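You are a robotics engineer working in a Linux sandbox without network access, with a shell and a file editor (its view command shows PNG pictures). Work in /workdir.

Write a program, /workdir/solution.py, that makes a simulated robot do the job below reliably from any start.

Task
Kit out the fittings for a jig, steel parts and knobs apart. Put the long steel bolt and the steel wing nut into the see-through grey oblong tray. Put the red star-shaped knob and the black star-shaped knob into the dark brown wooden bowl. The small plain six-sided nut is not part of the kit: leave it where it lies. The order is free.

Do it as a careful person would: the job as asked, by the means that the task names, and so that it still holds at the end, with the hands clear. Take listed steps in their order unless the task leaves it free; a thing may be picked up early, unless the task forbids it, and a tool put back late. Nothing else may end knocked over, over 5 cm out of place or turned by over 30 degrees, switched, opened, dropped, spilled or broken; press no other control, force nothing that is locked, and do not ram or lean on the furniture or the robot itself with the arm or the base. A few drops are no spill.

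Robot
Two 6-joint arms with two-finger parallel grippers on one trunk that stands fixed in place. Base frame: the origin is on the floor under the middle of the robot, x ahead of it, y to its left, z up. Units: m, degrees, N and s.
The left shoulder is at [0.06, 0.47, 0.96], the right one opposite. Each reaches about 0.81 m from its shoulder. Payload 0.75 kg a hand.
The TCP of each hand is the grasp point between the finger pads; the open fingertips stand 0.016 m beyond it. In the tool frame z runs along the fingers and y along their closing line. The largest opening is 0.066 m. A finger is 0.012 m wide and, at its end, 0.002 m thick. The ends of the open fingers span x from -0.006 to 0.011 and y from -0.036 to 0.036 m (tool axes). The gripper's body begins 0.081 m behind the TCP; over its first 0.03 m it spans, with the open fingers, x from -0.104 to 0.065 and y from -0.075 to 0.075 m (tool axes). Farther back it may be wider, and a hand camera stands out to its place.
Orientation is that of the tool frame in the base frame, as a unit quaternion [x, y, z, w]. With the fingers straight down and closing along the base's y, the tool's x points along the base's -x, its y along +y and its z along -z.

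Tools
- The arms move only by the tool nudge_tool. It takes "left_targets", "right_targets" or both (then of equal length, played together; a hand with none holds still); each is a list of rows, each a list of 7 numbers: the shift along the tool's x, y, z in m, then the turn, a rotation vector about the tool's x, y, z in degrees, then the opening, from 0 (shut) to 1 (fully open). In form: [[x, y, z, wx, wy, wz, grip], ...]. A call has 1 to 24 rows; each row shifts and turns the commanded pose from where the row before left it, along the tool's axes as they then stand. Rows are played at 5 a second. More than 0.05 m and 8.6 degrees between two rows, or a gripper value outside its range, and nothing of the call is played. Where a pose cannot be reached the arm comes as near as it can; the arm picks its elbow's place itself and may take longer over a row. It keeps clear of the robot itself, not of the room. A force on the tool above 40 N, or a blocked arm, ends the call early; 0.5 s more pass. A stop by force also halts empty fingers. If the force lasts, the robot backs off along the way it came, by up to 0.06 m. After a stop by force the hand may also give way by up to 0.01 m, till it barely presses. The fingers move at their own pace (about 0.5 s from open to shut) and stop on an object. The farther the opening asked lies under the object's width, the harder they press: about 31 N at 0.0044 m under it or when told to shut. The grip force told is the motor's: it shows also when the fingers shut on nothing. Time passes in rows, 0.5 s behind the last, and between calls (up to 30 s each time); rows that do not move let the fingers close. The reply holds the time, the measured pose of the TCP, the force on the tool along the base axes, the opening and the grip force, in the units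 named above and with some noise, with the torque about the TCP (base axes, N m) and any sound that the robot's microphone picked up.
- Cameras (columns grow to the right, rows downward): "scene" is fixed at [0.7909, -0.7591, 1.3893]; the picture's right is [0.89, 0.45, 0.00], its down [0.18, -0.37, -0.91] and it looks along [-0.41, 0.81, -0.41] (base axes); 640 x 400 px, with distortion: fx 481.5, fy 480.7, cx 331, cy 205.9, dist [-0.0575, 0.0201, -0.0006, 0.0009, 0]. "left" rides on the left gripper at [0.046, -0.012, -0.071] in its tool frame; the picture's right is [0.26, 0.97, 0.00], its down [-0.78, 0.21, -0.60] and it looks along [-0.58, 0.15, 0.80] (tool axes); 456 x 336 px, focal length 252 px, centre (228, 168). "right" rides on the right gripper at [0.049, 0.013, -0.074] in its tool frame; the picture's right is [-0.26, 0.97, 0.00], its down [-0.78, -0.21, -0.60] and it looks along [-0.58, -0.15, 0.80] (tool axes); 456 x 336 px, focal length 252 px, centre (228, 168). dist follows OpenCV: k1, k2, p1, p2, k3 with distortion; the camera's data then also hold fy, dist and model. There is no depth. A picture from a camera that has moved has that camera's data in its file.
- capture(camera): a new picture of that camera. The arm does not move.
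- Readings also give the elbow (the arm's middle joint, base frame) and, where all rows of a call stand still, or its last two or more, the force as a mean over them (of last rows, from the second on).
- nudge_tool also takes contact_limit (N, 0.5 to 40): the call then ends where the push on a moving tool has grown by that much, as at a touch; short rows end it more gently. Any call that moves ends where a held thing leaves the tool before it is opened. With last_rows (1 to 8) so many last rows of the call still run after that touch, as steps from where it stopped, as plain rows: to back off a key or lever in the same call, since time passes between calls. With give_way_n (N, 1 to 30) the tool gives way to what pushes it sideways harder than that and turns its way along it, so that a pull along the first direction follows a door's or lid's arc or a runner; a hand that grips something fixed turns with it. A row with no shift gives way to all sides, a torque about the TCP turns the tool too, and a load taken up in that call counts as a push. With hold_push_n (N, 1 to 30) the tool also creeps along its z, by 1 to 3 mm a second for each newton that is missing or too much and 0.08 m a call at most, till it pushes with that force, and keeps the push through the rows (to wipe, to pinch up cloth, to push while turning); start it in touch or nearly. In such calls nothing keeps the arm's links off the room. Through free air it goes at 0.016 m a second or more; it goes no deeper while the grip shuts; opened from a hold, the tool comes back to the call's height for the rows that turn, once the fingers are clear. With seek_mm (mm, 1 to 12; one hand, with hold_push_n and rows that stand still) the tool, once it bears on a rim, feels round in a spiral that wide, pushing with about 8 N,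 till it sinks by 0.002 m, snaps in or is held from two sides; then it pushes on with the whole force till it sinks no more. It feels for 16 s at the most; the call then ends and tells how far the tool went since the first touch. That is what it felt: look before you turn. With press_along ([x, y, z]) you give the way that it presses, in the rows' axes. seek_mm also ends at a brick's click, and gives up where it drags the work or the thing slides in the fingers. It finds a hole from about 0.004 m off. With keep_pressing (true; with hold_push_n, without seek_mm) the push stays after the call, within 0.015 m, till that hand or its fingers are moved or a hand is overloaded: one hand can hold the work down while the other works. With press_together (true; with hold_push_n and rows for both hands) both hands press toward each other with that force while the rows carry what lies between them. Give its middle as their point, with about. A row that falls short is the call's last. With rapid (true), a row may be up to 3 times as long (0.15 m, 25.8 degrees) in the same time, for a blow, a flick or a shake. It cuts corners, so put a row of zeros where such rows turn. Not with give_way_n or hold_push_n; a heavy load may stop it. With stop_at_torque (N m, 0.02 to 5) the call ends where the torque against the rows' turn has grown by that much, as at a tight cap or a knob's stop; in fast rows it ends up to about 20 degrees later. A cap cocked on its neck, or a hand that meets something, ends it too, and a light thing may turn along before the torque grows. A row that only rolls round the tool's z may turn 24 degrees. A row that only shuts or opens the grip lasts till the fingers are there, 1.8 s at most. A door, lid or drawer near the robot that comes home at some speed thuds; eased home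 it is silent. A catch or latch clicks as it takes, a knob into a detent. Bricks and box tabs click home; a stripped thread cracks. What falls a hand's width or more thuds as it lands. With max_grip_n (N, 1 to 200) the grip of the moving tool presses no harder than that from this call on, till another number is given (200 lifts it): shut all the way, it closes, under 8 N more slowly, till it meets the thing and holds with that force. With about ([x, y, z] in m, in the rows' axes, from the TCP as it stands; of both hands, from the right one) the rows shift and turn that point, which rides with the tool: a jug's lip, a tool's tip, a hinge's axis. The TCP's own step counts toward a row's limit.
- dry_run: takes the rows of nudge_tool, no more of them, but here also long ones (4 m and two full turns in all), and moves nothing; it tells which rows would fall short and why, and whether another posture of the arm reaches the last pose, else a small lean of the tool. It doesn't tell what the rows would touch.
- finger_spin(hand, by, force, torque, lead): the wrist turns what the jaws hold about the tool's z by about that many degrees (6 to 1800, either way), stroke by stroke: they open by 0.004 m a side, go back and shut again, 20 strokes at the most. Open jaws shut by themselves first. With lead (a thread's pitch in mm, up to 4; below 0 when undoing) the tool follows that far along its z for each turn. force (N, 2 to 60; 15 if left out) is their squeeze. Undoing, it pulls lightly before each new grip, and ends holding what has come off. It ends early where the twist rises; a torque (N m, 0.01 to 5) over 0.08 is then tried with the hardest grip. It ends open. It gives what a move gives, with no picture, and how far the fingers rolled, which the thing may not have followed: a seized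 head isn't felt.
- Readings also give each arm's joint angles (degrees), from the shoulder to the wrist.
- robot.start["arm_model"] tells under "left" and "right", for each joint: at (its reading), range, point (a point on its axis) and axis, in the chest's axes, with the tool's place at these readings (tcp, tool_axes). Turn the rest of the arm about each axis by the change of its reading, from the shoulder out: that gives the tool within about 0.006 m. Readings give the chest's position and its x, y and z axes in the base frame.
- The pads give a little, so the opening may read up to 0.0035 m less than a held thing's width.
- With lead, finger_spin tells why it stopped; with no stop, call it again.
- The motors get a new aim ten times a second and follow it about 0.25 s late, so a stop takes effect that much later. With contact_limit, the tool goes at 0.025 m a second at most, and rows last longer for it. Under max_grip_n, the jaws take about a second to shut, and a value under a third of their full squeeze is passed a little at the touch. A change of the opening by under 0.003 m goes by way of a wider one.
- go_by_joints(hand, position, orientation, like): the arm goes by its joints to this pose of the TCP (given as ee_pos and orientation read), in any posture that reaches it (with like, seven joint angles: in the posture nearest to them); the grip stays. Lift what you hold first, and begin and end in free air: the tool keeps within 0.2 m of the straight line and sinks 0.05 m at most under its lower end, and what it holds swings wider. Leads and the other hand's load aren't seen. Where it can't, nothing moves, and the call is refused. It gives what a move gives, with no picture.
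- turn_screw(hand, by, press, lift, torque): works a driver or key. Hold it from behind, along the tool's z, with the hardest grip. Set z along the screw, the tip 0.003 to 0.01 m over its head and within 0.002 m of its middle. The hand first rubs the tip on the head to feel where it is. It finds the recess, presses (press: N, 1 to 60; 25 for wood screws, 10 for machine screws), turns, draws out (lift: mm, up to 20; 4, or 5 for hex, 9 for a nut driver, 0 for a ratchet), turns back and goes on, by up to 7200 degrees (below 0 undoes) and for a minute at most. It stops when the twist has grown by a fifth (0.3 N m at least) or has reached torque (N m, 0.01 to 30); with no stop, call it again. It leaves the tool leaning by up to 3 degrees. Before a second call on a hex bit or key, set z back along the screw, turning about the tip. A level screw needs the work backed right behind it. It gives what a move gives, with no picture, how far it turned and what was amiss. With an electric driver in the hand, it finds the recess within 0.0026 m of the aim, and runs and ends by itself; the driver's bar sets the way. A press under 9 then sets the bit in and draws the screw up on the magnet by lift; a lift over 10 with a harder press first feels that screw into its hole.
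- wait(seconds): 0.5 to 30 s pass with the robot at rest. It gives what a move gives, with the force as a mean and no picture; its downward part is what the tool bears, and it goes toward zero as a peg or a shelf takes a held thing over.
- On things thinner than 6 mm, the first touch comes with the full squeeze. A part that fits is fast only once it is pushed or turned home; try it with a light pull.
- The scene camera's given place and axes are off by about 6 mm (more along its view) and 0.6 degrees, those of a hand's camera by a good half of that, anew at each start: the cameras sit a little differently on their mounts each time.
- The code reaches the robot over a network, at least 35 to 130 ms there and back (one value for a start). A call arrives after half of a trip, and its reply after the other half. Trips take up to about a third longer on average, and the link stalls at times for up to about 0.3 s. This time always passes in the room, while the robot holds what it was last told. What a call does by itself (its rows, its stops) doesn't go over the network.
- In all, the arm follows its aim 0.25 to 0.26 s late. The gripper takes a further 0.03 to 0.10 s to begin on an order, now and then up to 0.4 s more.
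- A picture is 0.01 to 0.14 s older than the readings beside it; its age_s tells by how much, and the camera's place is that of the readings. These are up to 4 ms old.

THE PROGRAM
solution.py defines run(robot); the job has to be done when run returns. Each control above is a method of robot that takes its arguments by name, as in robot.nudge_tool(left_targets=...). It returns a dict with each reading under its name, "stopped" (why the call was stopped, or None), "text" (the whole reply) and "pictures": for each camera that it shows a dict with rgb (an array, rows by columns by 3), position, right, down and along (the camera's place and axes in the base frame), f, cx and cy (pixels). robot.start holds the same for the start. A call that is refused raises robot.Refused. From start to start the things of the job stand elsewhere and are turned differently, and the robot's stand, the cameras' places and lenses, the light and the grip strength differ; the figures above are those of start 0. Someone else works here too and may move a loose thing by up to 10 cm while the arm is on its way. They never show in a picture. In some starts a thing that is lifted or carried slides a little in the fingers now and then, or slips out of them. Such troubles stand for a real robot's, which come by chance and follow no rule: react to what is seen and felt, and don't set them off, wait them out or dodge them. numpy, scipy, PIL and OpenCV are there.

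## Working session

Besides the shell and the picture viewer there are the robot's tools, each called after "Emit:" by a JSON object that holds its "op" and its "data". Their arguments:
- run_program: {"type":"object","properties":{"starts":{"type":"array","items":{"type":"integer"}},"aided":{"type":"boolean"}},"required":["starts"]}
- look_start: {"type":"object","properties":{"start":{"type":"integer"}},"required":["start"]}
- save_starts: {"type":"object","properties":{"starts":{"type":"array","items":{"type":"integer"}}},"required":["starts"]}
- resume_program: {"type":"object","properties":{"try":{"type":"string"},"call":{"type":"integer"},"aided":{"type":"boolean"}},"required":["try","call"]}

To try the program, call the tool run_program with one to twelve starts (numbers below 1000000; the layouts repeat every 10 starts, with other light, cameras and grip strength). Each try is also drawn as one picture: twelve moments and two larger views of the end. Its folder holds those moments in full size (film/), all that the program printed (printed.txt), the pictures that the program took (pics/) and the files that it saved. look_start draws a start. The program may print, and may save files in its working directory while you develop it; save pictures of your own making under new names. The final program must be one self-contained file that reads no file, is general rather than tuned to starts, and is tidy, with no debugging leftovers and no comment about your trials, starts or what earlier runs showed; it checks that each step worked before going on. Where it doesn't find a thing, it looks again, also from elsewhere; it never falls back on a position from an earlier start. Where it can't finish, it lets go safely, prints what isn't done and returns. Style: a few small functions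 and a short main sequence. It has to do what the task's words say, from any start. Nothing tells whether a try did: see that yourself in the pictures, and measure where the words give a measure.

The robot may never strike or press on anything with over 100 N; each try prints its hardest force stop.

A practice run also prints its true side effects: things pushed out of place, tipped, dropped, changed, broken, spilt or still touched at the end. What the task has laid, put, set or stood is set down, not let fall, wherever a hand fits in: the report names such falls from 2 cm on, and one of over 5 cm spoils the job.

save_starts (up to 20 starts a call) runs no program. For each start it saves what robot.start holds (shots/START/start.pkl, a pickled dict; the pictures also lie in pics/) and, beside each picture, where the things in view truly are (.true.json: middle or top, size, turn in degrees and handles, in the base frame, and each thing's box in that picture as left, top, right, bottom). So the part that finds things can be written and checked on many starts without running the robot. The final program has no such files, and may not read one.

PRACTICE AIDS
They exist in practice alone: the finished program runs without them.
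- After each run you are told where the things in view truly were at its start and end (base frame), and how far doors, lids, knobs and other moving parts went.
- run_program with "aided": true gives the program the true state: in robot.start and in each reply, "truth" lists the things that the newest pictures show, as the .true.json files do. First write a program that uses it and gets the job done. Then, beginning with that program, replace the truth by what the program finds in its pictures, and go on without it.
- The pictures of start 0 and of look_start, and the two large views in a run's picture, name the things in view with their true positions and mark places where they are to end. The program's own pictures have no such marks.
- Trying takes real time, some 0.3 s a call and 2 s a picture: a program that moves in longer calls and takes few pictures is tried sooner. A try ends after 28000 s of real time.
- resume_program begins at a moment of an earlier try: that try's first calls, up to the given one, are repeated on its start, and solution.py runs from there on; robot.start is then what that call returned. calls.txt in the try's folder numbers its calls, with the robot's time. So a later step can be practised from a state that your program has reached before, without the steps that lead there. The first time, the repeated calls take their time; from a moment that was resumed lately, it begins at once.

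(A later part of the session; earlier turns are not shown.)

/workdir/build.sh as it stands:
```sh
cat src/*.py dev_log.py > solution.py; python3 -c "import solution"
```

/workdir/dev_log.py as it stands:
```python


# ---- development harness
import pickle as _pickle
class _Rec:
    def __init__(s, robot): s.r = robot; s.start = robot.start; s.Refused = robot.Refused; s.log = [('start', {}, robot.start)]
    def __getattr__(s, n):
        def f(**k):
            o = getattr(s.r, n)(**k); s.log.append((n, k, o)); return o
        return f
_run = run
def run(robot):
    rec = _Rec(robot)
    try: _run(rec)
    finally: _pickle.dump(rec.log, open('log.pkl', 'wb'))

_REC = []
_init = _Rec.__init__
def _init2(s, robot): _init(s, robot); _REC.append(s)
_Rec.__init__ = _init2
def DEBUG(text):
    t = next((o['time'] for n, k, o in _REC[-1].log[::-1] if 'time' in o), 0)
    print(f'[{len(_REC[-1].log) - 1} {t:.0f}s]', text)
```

```bash
cd /workdir && for s in 0 4 6 3; do echo == $s; grep -v "    go " runs/011_start$s/printed.txt | cut -c1-150 | grep -v "follow\|The "| awk '/grasp/{f=1} f' | head -48; done
```

```text
== 0
[34 46s]  grasp bolt right margin 3 tilt 20 heading -38 yaw 317 open 0.066 D 0.450
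[48 85s]  gripped bolt 0.0086 31.2 at [ 3.2 -0.3 11.4]
[49 86s]  release cost 6.5 tilt 20 load [-0.035  0.01   0.012] bottom 0.004 D 0.560 back 0.000 wide 0.004
[50 90s] DROPPED at [0.503, -0.3419, 0.9813] None None
bolt: it slipped out of the fingers
[61 105s]   cand bolt 0 [ 0.493 -0.337  5.659  0.   ] 0.72/1.0
[61 105s]  grasp bolt right margin 3 tilt 20 heading -33 yaw 324 open 0.066 D 0.446
[76 126s]  gripped bolt 0.0085 31.8 at [ 4.5 -0.  11.5]
[76 126s]  release cost 6.2 tilt 20 load [-0.035  0.01   0.012] bottom 0.004 D 0.549 back 0.000 wide 0.004
[94 150s]   inside bolt 0 [ 0.545 -0.166  0.923  0.002] 0.43/1.0 [array([ -8., -11.,   2.])]
[94 150s]  grasp wing nut right margin 3 tilt 22 heading 96 yaw 103 open 0.066 D 0.561
[109 170s]  gripped wing nut 0.0114 31.0 at [ 6.5 -0.9 13. ]
[109 170s]  release cost 6.8 tilt 24 load [0.003 0.012 0.013] bottom 0.004 D 0.567 back 0.000 wide -0.003
[112 177s] DROPPED at [0.5794, -0.1953, 1.0205] None None
wing nut: it slipped out of the fingers
[128 198s]   inside wing nut 0 [ 0.573 -0.178  0.498  0.002] 0.45/3.0 []
[132 204s]   inside wing nut 0 [ 0.573 -0.177  0.249  0.002] 0.61/1.0 [array([-0.,  1.,  0.])]
[132 204s]  grasp red knob left margin 3 tilt 22 heading -34 yaw 0 open 0.066 D 0.449
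[147 226s]  gripped red knob 0.0063 30.2 at [2.6 0.4 7.9]
[148 227s]  release cost 15.0 tilt 32 load [ 0.021 -0.008  0.026] bottom 0.010 D 0.560 back 0.000 wide 0.018
[166 251s]   inside red knob 0 [0.525 0.059 0.    0.01 ] 0.90/1.0 [array([-14.,   8.,  10.])]
[166 251s]  grasp black knob left margin 3 tilt 54 heading -21 yaw 0 open 0.066 D 0.568
[184 273s]  gripped black knob 0.0067 30.8 at [ 4.2 -0.4  7. ]
[186 275s]  release cost 22.8 tilt 52 load [-0.017 -0.024  0.04 ] bottom 0.026 D 0.486 back 0.000 wide -0.003
[188 283s] DROPPED at [0.5898, 0.112, 1.0644] None None
black knob: it slipped out of the fingers
[231 343s]   cand black knob 1 [0.602 0.061 3.391 0.   ] 0.48/1.2
[277 418s]   cand black knob 0 [0.601 0.029 0.    0.   ] 0.88/0.8
black knob: neither hand can get at it
[287 448s]   cand black knob 1 [0.601 0.045 2.891 0.   ] 0.65/0.5
[311 488s]   cand black knob 0 [0.603 0.034 0.    0.   ] 0.65/1.2
black knob: neither hand can get at it
[322 520s]   cand black knob 1 [0.599 0.047 2.716 0.   ] 0.56/0.5
[348 562s]   cand black knob 1 [0.602 0.065 3.415 0.   ] 0.48/1.2
[354 572s]   cand black knob 0 [0.602 0.03  0.    0.   ] 0.88/0.9
black knob: neither hand can get at it
[365 606s]   cand black knob 0 [0.602 0.032 0.    0.   ] 0.61/0.4
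[392 649s]   cand black knob 0 [0.603 0.034 0.    0.   ] 0.69/1.1
black knob: neither hand can get at it
[405 683s]   cand black knob 1 [0.601 0.044 2.891 0.   ] 0.49/0.6
[430 724s]   cand black knob 0 [0.603 0.032 0.    0.   ] 0.63/1.2
black knob: neither hand can get at it
[443 757s]   cand black knob 0 [0.602 0.032 0.    0.   ] 0.64/0.4
[470 802s]   cand black knob 0 [0.603 0.033 0.    0.   ] 0.61/1.2
black knob: neither hand can get at it
[483 838s]   cand black knob 1 [0.6   0.046 2.866 0.   ] 0.65/0.5
[507 883s]   cand black knob 0 [0.603 0.034 0.    0.   ] 0.65/1.2
black knob: neither hand can get at it
== 4
[34 50s]  grasp bolt right margin 3 tilt 10 heading -44 yaw 315 open 0.066 D 0.373
[48 90s]  gripped bolt 0.0084 27.9 at [ 3.3 -1.3 10.8]
[48 90s]  release cost 5.9 tilt 8 load [ 0.017 -0.032  0.012] bottom 0.004 D 0.451 back 0.000 wide 0.004
[50 98s] DROPPED at [0.4569, -0.3133, 1.0324] None None
bolt: it slipped out of the fingers
[57 106s]   cand bolt 0 [ 0.455 -0.412  2.868  0.   ] 0.71/1.0
[57 106s]  grasp bolt right margin 3 tilt 4 heading -32 yaw 164 open 0.066 D 0.432
[70 128s]  gripped bolt 0.0086 26.9 at [ 5.2  0.2 10.4]
[70 128s]  release cost 6.1 tilt 4 load [ 0.017 -0.032  0.012] bottom 0.004 D 0.472 back 0.000 wide 0.005
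[86 150s]   inside bolt 0 [ 4.650e-01 -2.900e-01  3.541e+00  2.000e-03] 0.49/1.0 [array([1., 0., 2.])]
[86 150s]  grasp wing nut right margin 3 tilt 22 heading -29 yaw 146 open 0.066 D 0.565
[99 173s]  gripped wing nut 0.012 27.0 at [ 6.6  0.9 12.4]
[99 173s]  release cost 6.3 tilt 20 load [0.003 0.021 0.013] bottom 0.004 D 0.422 back 0.000 wide 0.004
[100 177s] DROPPED at [0.6075, -0.2458, 0.9679] None None
wing nut: it slipped out of the fingers
[110 191s]   cand wing nut 0 [ 0.601 -0.26  -0.475  0.   ] 0.81/1.0
[110 191s]  grasp wing nut right margin 3 tilt 20 heading -24 yaw -27 open 0.066 D 0.562
[125 217s]  gripped wing nut 0.0116 27.1 at [ 3.7  0.1 12.9]
[125 217s]  release cost 6.2 tilt 20 load [0.003 0.021 0.012] bottom 0.004 D 0.419 back 0.000 wide 0.003
[142 240s]   inside wing nut 0 [ 0.444 -0.238  0.6    0.002] 0.45/1.0 [array([-1., -1.,  2.])]
[142 240s]  grasp red knob left margin 3 tilt 22 heading -43 yaw 0 open 0.066 D 0.396
[156 263s]  gripped red knob 0.0065 26.8 at [3.4 0.1 8.5]
[156 263s]  release cost 15.0 tilt 28 load [0.022 0.    0.026] bottom 0.011 D 0.565 back 0.005 wide 0.008
[158 272s] DROPPED at [0.4144, 0.0108, 1.0534] None None
red knob: it slipped out of the fingers
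[168 284s]   cand red knob 0 [ 0.398 -0.052  0.     0.   ] 0.86/1.0
[173 293s]   inside red knob 0 [ 0.394 -0.051  0.     0.01 ] 0.78/1.0 [array([-4.,  1., 10.])]
[173 293s]  grasp black knob left margin 3 tilt 22 heading -34 yaw 0 open 0.066 D 0.497
[187 317s]  gripped black knob 0.0067 26.5 at [3.5 0.4 7.7]
[189 319s]  release cost 21.6 tilt 36 load [-0.022  0.018  0.035] bottom 0.018 D 0.500 back 0.000 wide -0.001
[206 344s]   inside black knob 0 [ 0.385 -0.034  0.     0.01 ] 0.90/1.0 [array([  7., -10.,  10.])]
[210 352s]   inside bolt 0 [ 4.660e-01 -2.890e-01  3.541e+00  2.000e-03] 0.50/1.0 [array([1., 0., 0.])]
[214 357s]   inside wing nut 0 [ 0.444 -0.238  0.6    0.002] 0.47/1.0 [array([ 0., -1.,  0.])]
[219 366s]   inside red knob 0 [ 0.399 -0.06   0.     0.01 ] 0.73/0.8 [array([ 5., -9.,  0.])]
[222 371s]   inside black knob 0 [ 0.384 -0.026  0.     0.01 ] 0.79/1.0 [array([-1.,  9.,  0.])]
== 6
[34 48s]  grasp bolt right margin 3 tilt 10 heading 59 yaw 241 open 0.066 D 0.385
[48 88s]  gripped bolt 0.0084 32.9 at [4.6 0.9 9.7]
[48 88s]  release cost 5.9 tilt 12 load [-0.03  -0.019  0.012] bottom 0.004 D 0.444 back 0.000 wide 0.003
[49 93s] DROPPED at [0.374, -0.2971, 1.0156] None None
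bolt: it slipped out of the fingers
[59 105s]   cand bolt 0 [ 0.374 -0.294  4.151  0.   ] 0.69/1.0
[59 105s]  grasp bolt right margin 3 tilt 10 heading 54 yaw 238 open 0.066 D 0.381
[72 125s]  gripped bolt 0.0085 32.5 at [3.4 1.4 9.5]
[72 125s]  release cost 5.8 tilt 12 load [-0.03  -0.019  0.012] bottom 0.004 D 0.443 back 0.000 wide 0.002
[88 146s]   inside bolt 0 [ 3.78e-01 -1.64e-01  3.89e+00  2.00e-03] 0.66/1.0 [array([2., 1., 2.])]
[88 146s]  grasp wing nut right margin 3 tilt 20 heading -41 yaw 129 open 0.066 D 0.563
[103 171s]  gripped wing nut 0.0114 33.1 at [ 6.1 -0.5 13.7]
[103 171s]  release cost 6.2 tilt 20 load [0.031 0.019 0.012] bottom 0.004 D 0.475 back 0.000 wide 0.005
[104 175s] DROPPED at [0.5628, -0.2458, 0.9918] None None
wing nut: it slipped out of the fingers
[113 188s]   cand wing nut 0 [ 0.565 -0.242  2.418  0.   ] 0.73/1.0
[113 188s]  grasp wing nut right margin 3 tilt 16 heading -36 yaw 139 open 0.066 D 0.561
[127 211s]  gripped wing nut 0.0118 33.4 at [ 5.5 -0.1 12.3]
[127 211s]  release cost 6.2 tilt 16 load [0.031 0.019 0.012] bottom 0.004 D 0.489 back 0.000 wide 0.003
[146 236s]   inside wing nut 0 [ 0.432 -0.129  0.748  0.002] 0.62/1.0 [array([-1.,  1.,  2.])]
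[146 236s]  grasp red knob left margin 3 tilt 10 heading -39 yaw 0 open 0.066 D 0.420
[162 260s]  gripped red knob 0.0063 32.7 at [ 3.1 -0.1  8.3]
[162 260s]  release cost 15.0 tilt 20 load [ 0.01  -0.02   0.026] bottom 0.010 D 0.537 back 0.000 wide 0.021
[164 269s] DROPPED at [0.3906, 0.0306, 1.0538] None None
red knob: it slipped out of the fingers
[172 279s]   cand red knob 0 [0.372 0.031 0.    0.   ] 0.64/1.0
[176 284s]   inside red knob 0 [0.369 0.034 0.    0.01 ] 0.71/1.0 [array([-3.,  4., 10.])]
[176 284s]  grasp black knob left margin 3 tilt 10 heading -37 yaw 0 open 0.066 D 0.531
[188 302s]  gripped black knob 0.0066 33.5 at [ 2.7 -1.4  7.2]
[188 302s]  release cost 22.2 tilt 12 load [0.028 0.008 0.038] bottom 0.024 D 0.561 back 0.000 wide 0.000
[205 324s]   inside black knob 0 [0.405 0.036 0.    0.01 ] 0.75/1.0 [array([-1., -3., 10.])]
[210 332s]   inside bolt 0 [ 3.78e-01 -1.63e-01  3.89e+00  2.00e-03] 0.67/1.0 [array([-0.,  1.,  0.])]
[213 337s]   inside wing nut 0 [ 0.432 -0.129  0.748  0.002] 0.63/1.0 [array([0., 0., 0.])]
[218 346s]   inside red knob 0 [0.366 0.036 0.    0.01 ] 0.82/1.0 [array([-3.,  1.,  0.])]
[222 351s]   inside black knob 0 [0.405 0.035 0.    0.01 ] 0.80/1.0 [array([ 0., -1.,  0.])]
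== 3
[34 47s]  grasp bolt right margin 3 tilt 32 heading 26 yaw 209 open 0.066 D 0.455
[49 85s]  gripped bolt 0.0086 25.1 at [ 4.  -0.8 11.3]
[49 85s]  release cost 7.0 tilt 36 load [-0.036 -0.     0.013] bottom 0.004 D 0.563 back 0.000 wide 0.002
[51 92s] DROPPED at [0.5204, -0.0719, 1.0334] None None
bolt: it slipped out of the fingers
[62 106s]   cand wing nut 1 [0.51  0.032 2.543 0.   ] 0.41/1.0
[65 111s]   inside bolt 0 [ 5.080e-01 -3.500e-02  3.765e+00  2.000e-03] 0.37/3.0 []
[70 118s]   inside bolt 0 [ 5.060e-01 -3.900e-02  3.765e+00  2.000e-03] 0.45/1.0 [array([-3., -4.,  0.])]
[70 118s]  grasp wing nut right margin 3 tilt 38 heading -23 yaw 126 open 0.066 D 0.580
[83 138s]  gripped wing nut 0.0135 25.4 at [ 6.2 -0.1 13. ]
[83 138s]  release cost 7.4 tilt 36 load [0.    0.012 0.013] bottom 0.004 D 0.561 back 0.000 wide -0.007
[102 163s]   inside wing nut 0 [ 0.562 -0.045  0.422  0.002] 0.59/1.0 [array([1., 0., 2.])]
[102 163s]  grasp red knob left margin 3 tilt 10 heading -22 yaw 0 open 0.066 D 0.510
[116 185s]  gripped red knob 0.0066 24.8 at [3.2 0.  7.7]
[116 185s]  release cost 14.9 tilt 20 load [ 0.016 -0.015  0.025] bottom 0.009 D 0.556 back 0.000 wide 0.020
[118 193s] DROPPED at [0.5233, 0.1924, 1.0639] None None
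red knob: it slipped out of the fingers
[127 204s]   cand red knob 1 [0.619 0.256 1.819 0.   ] 0.89/1.0
[127 204s]  grasp red knob left margin 3 tilt 28 heading -66 yaw 104 open 0.066 D 0.565
[142 223s]  gripped red knob 0.0436 24.7 at [5.5 0.8 7.2]
[142 223s]  release cost 16.2 tilt 40 load [ 0.016 -0.015  0.028] bottom 0.008 D 0.490 back 0.000 wide -0.011
[157 246s]   inside red knob 0 [0.529 0.115 0.    0.01 ] 0.75/1.0 [array([-1., -2., -4.])]
[157 246s]  grasp black knob left margin 3 tilt 42 heading -24 yaw 0 open 0.066 D 0.570
[172 266s]  gripped black knob 0.0063 24.9 at [4.1 0.1 8.1]
[172 266s]  release cost 14.9 tilt 32 load [-0.019  0.012  0.025] bottom 0.009 D 0.477 back 0.000 wide 0.004
[173 272s] DROPPED at [0.6778, 0.1966, 0.9721] None None
[191 293s]   inside black knob 0 [0.495 0.142 0.    0.01 ] 0.86/1.0 [array([ 2., -3., 10.])]
[196 302s]   inside bolt 0 [ 5.050e-01 -3.900e-02  3.752e+00  2.000e-03] 0.40/1.0 [array([-0.,  0.,  0.])]
[196 302s]   inside bolt 0 [ 5.310e-01 -3.700e-02  5.947e+00  2.000e-03] 0.36/1.0 [array([32.,  3.,  0.])]
[196 302s]   inside bolt 0 [ 0.533 -0.063  1.547  0.002] 0.29/1.0 [array([ 31., -19.,   0.])]
[200 307s]   inside wing nut 0 [ 0.562 -0.045  0.423  0.002] 0.60/1.0 [array([-0., -0.,  0.])]
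[205 316s]   inside red knob 1 [0.527 0.124 3.79  0.01 ] 0.96/1.0 [array([-3.,  8., 14.])]
[208 320s]   inside black knob 0 [0.495 0.142 0.    0.01 ] 0.87/1.0 [array([0., 1., 0.])]
```

```bash
cd /workdir && sh build.sh && grep -c DROPPED runs/011*/printed.txt; grep -c "slipped" runs/011*/printed.txt
```

```text
runs/011_start0/printed.txt:3
runs/011_start3/printed.txt:3
runs/011_start4/printed.txt:3
runs/011_start6/printed.txt:3
runs/011_start0/printed.txt:3
runs/011_start3/printed.txt:2
runs/011_start4/printed.txt:3
runs/011_start6/printed.txt:3
```

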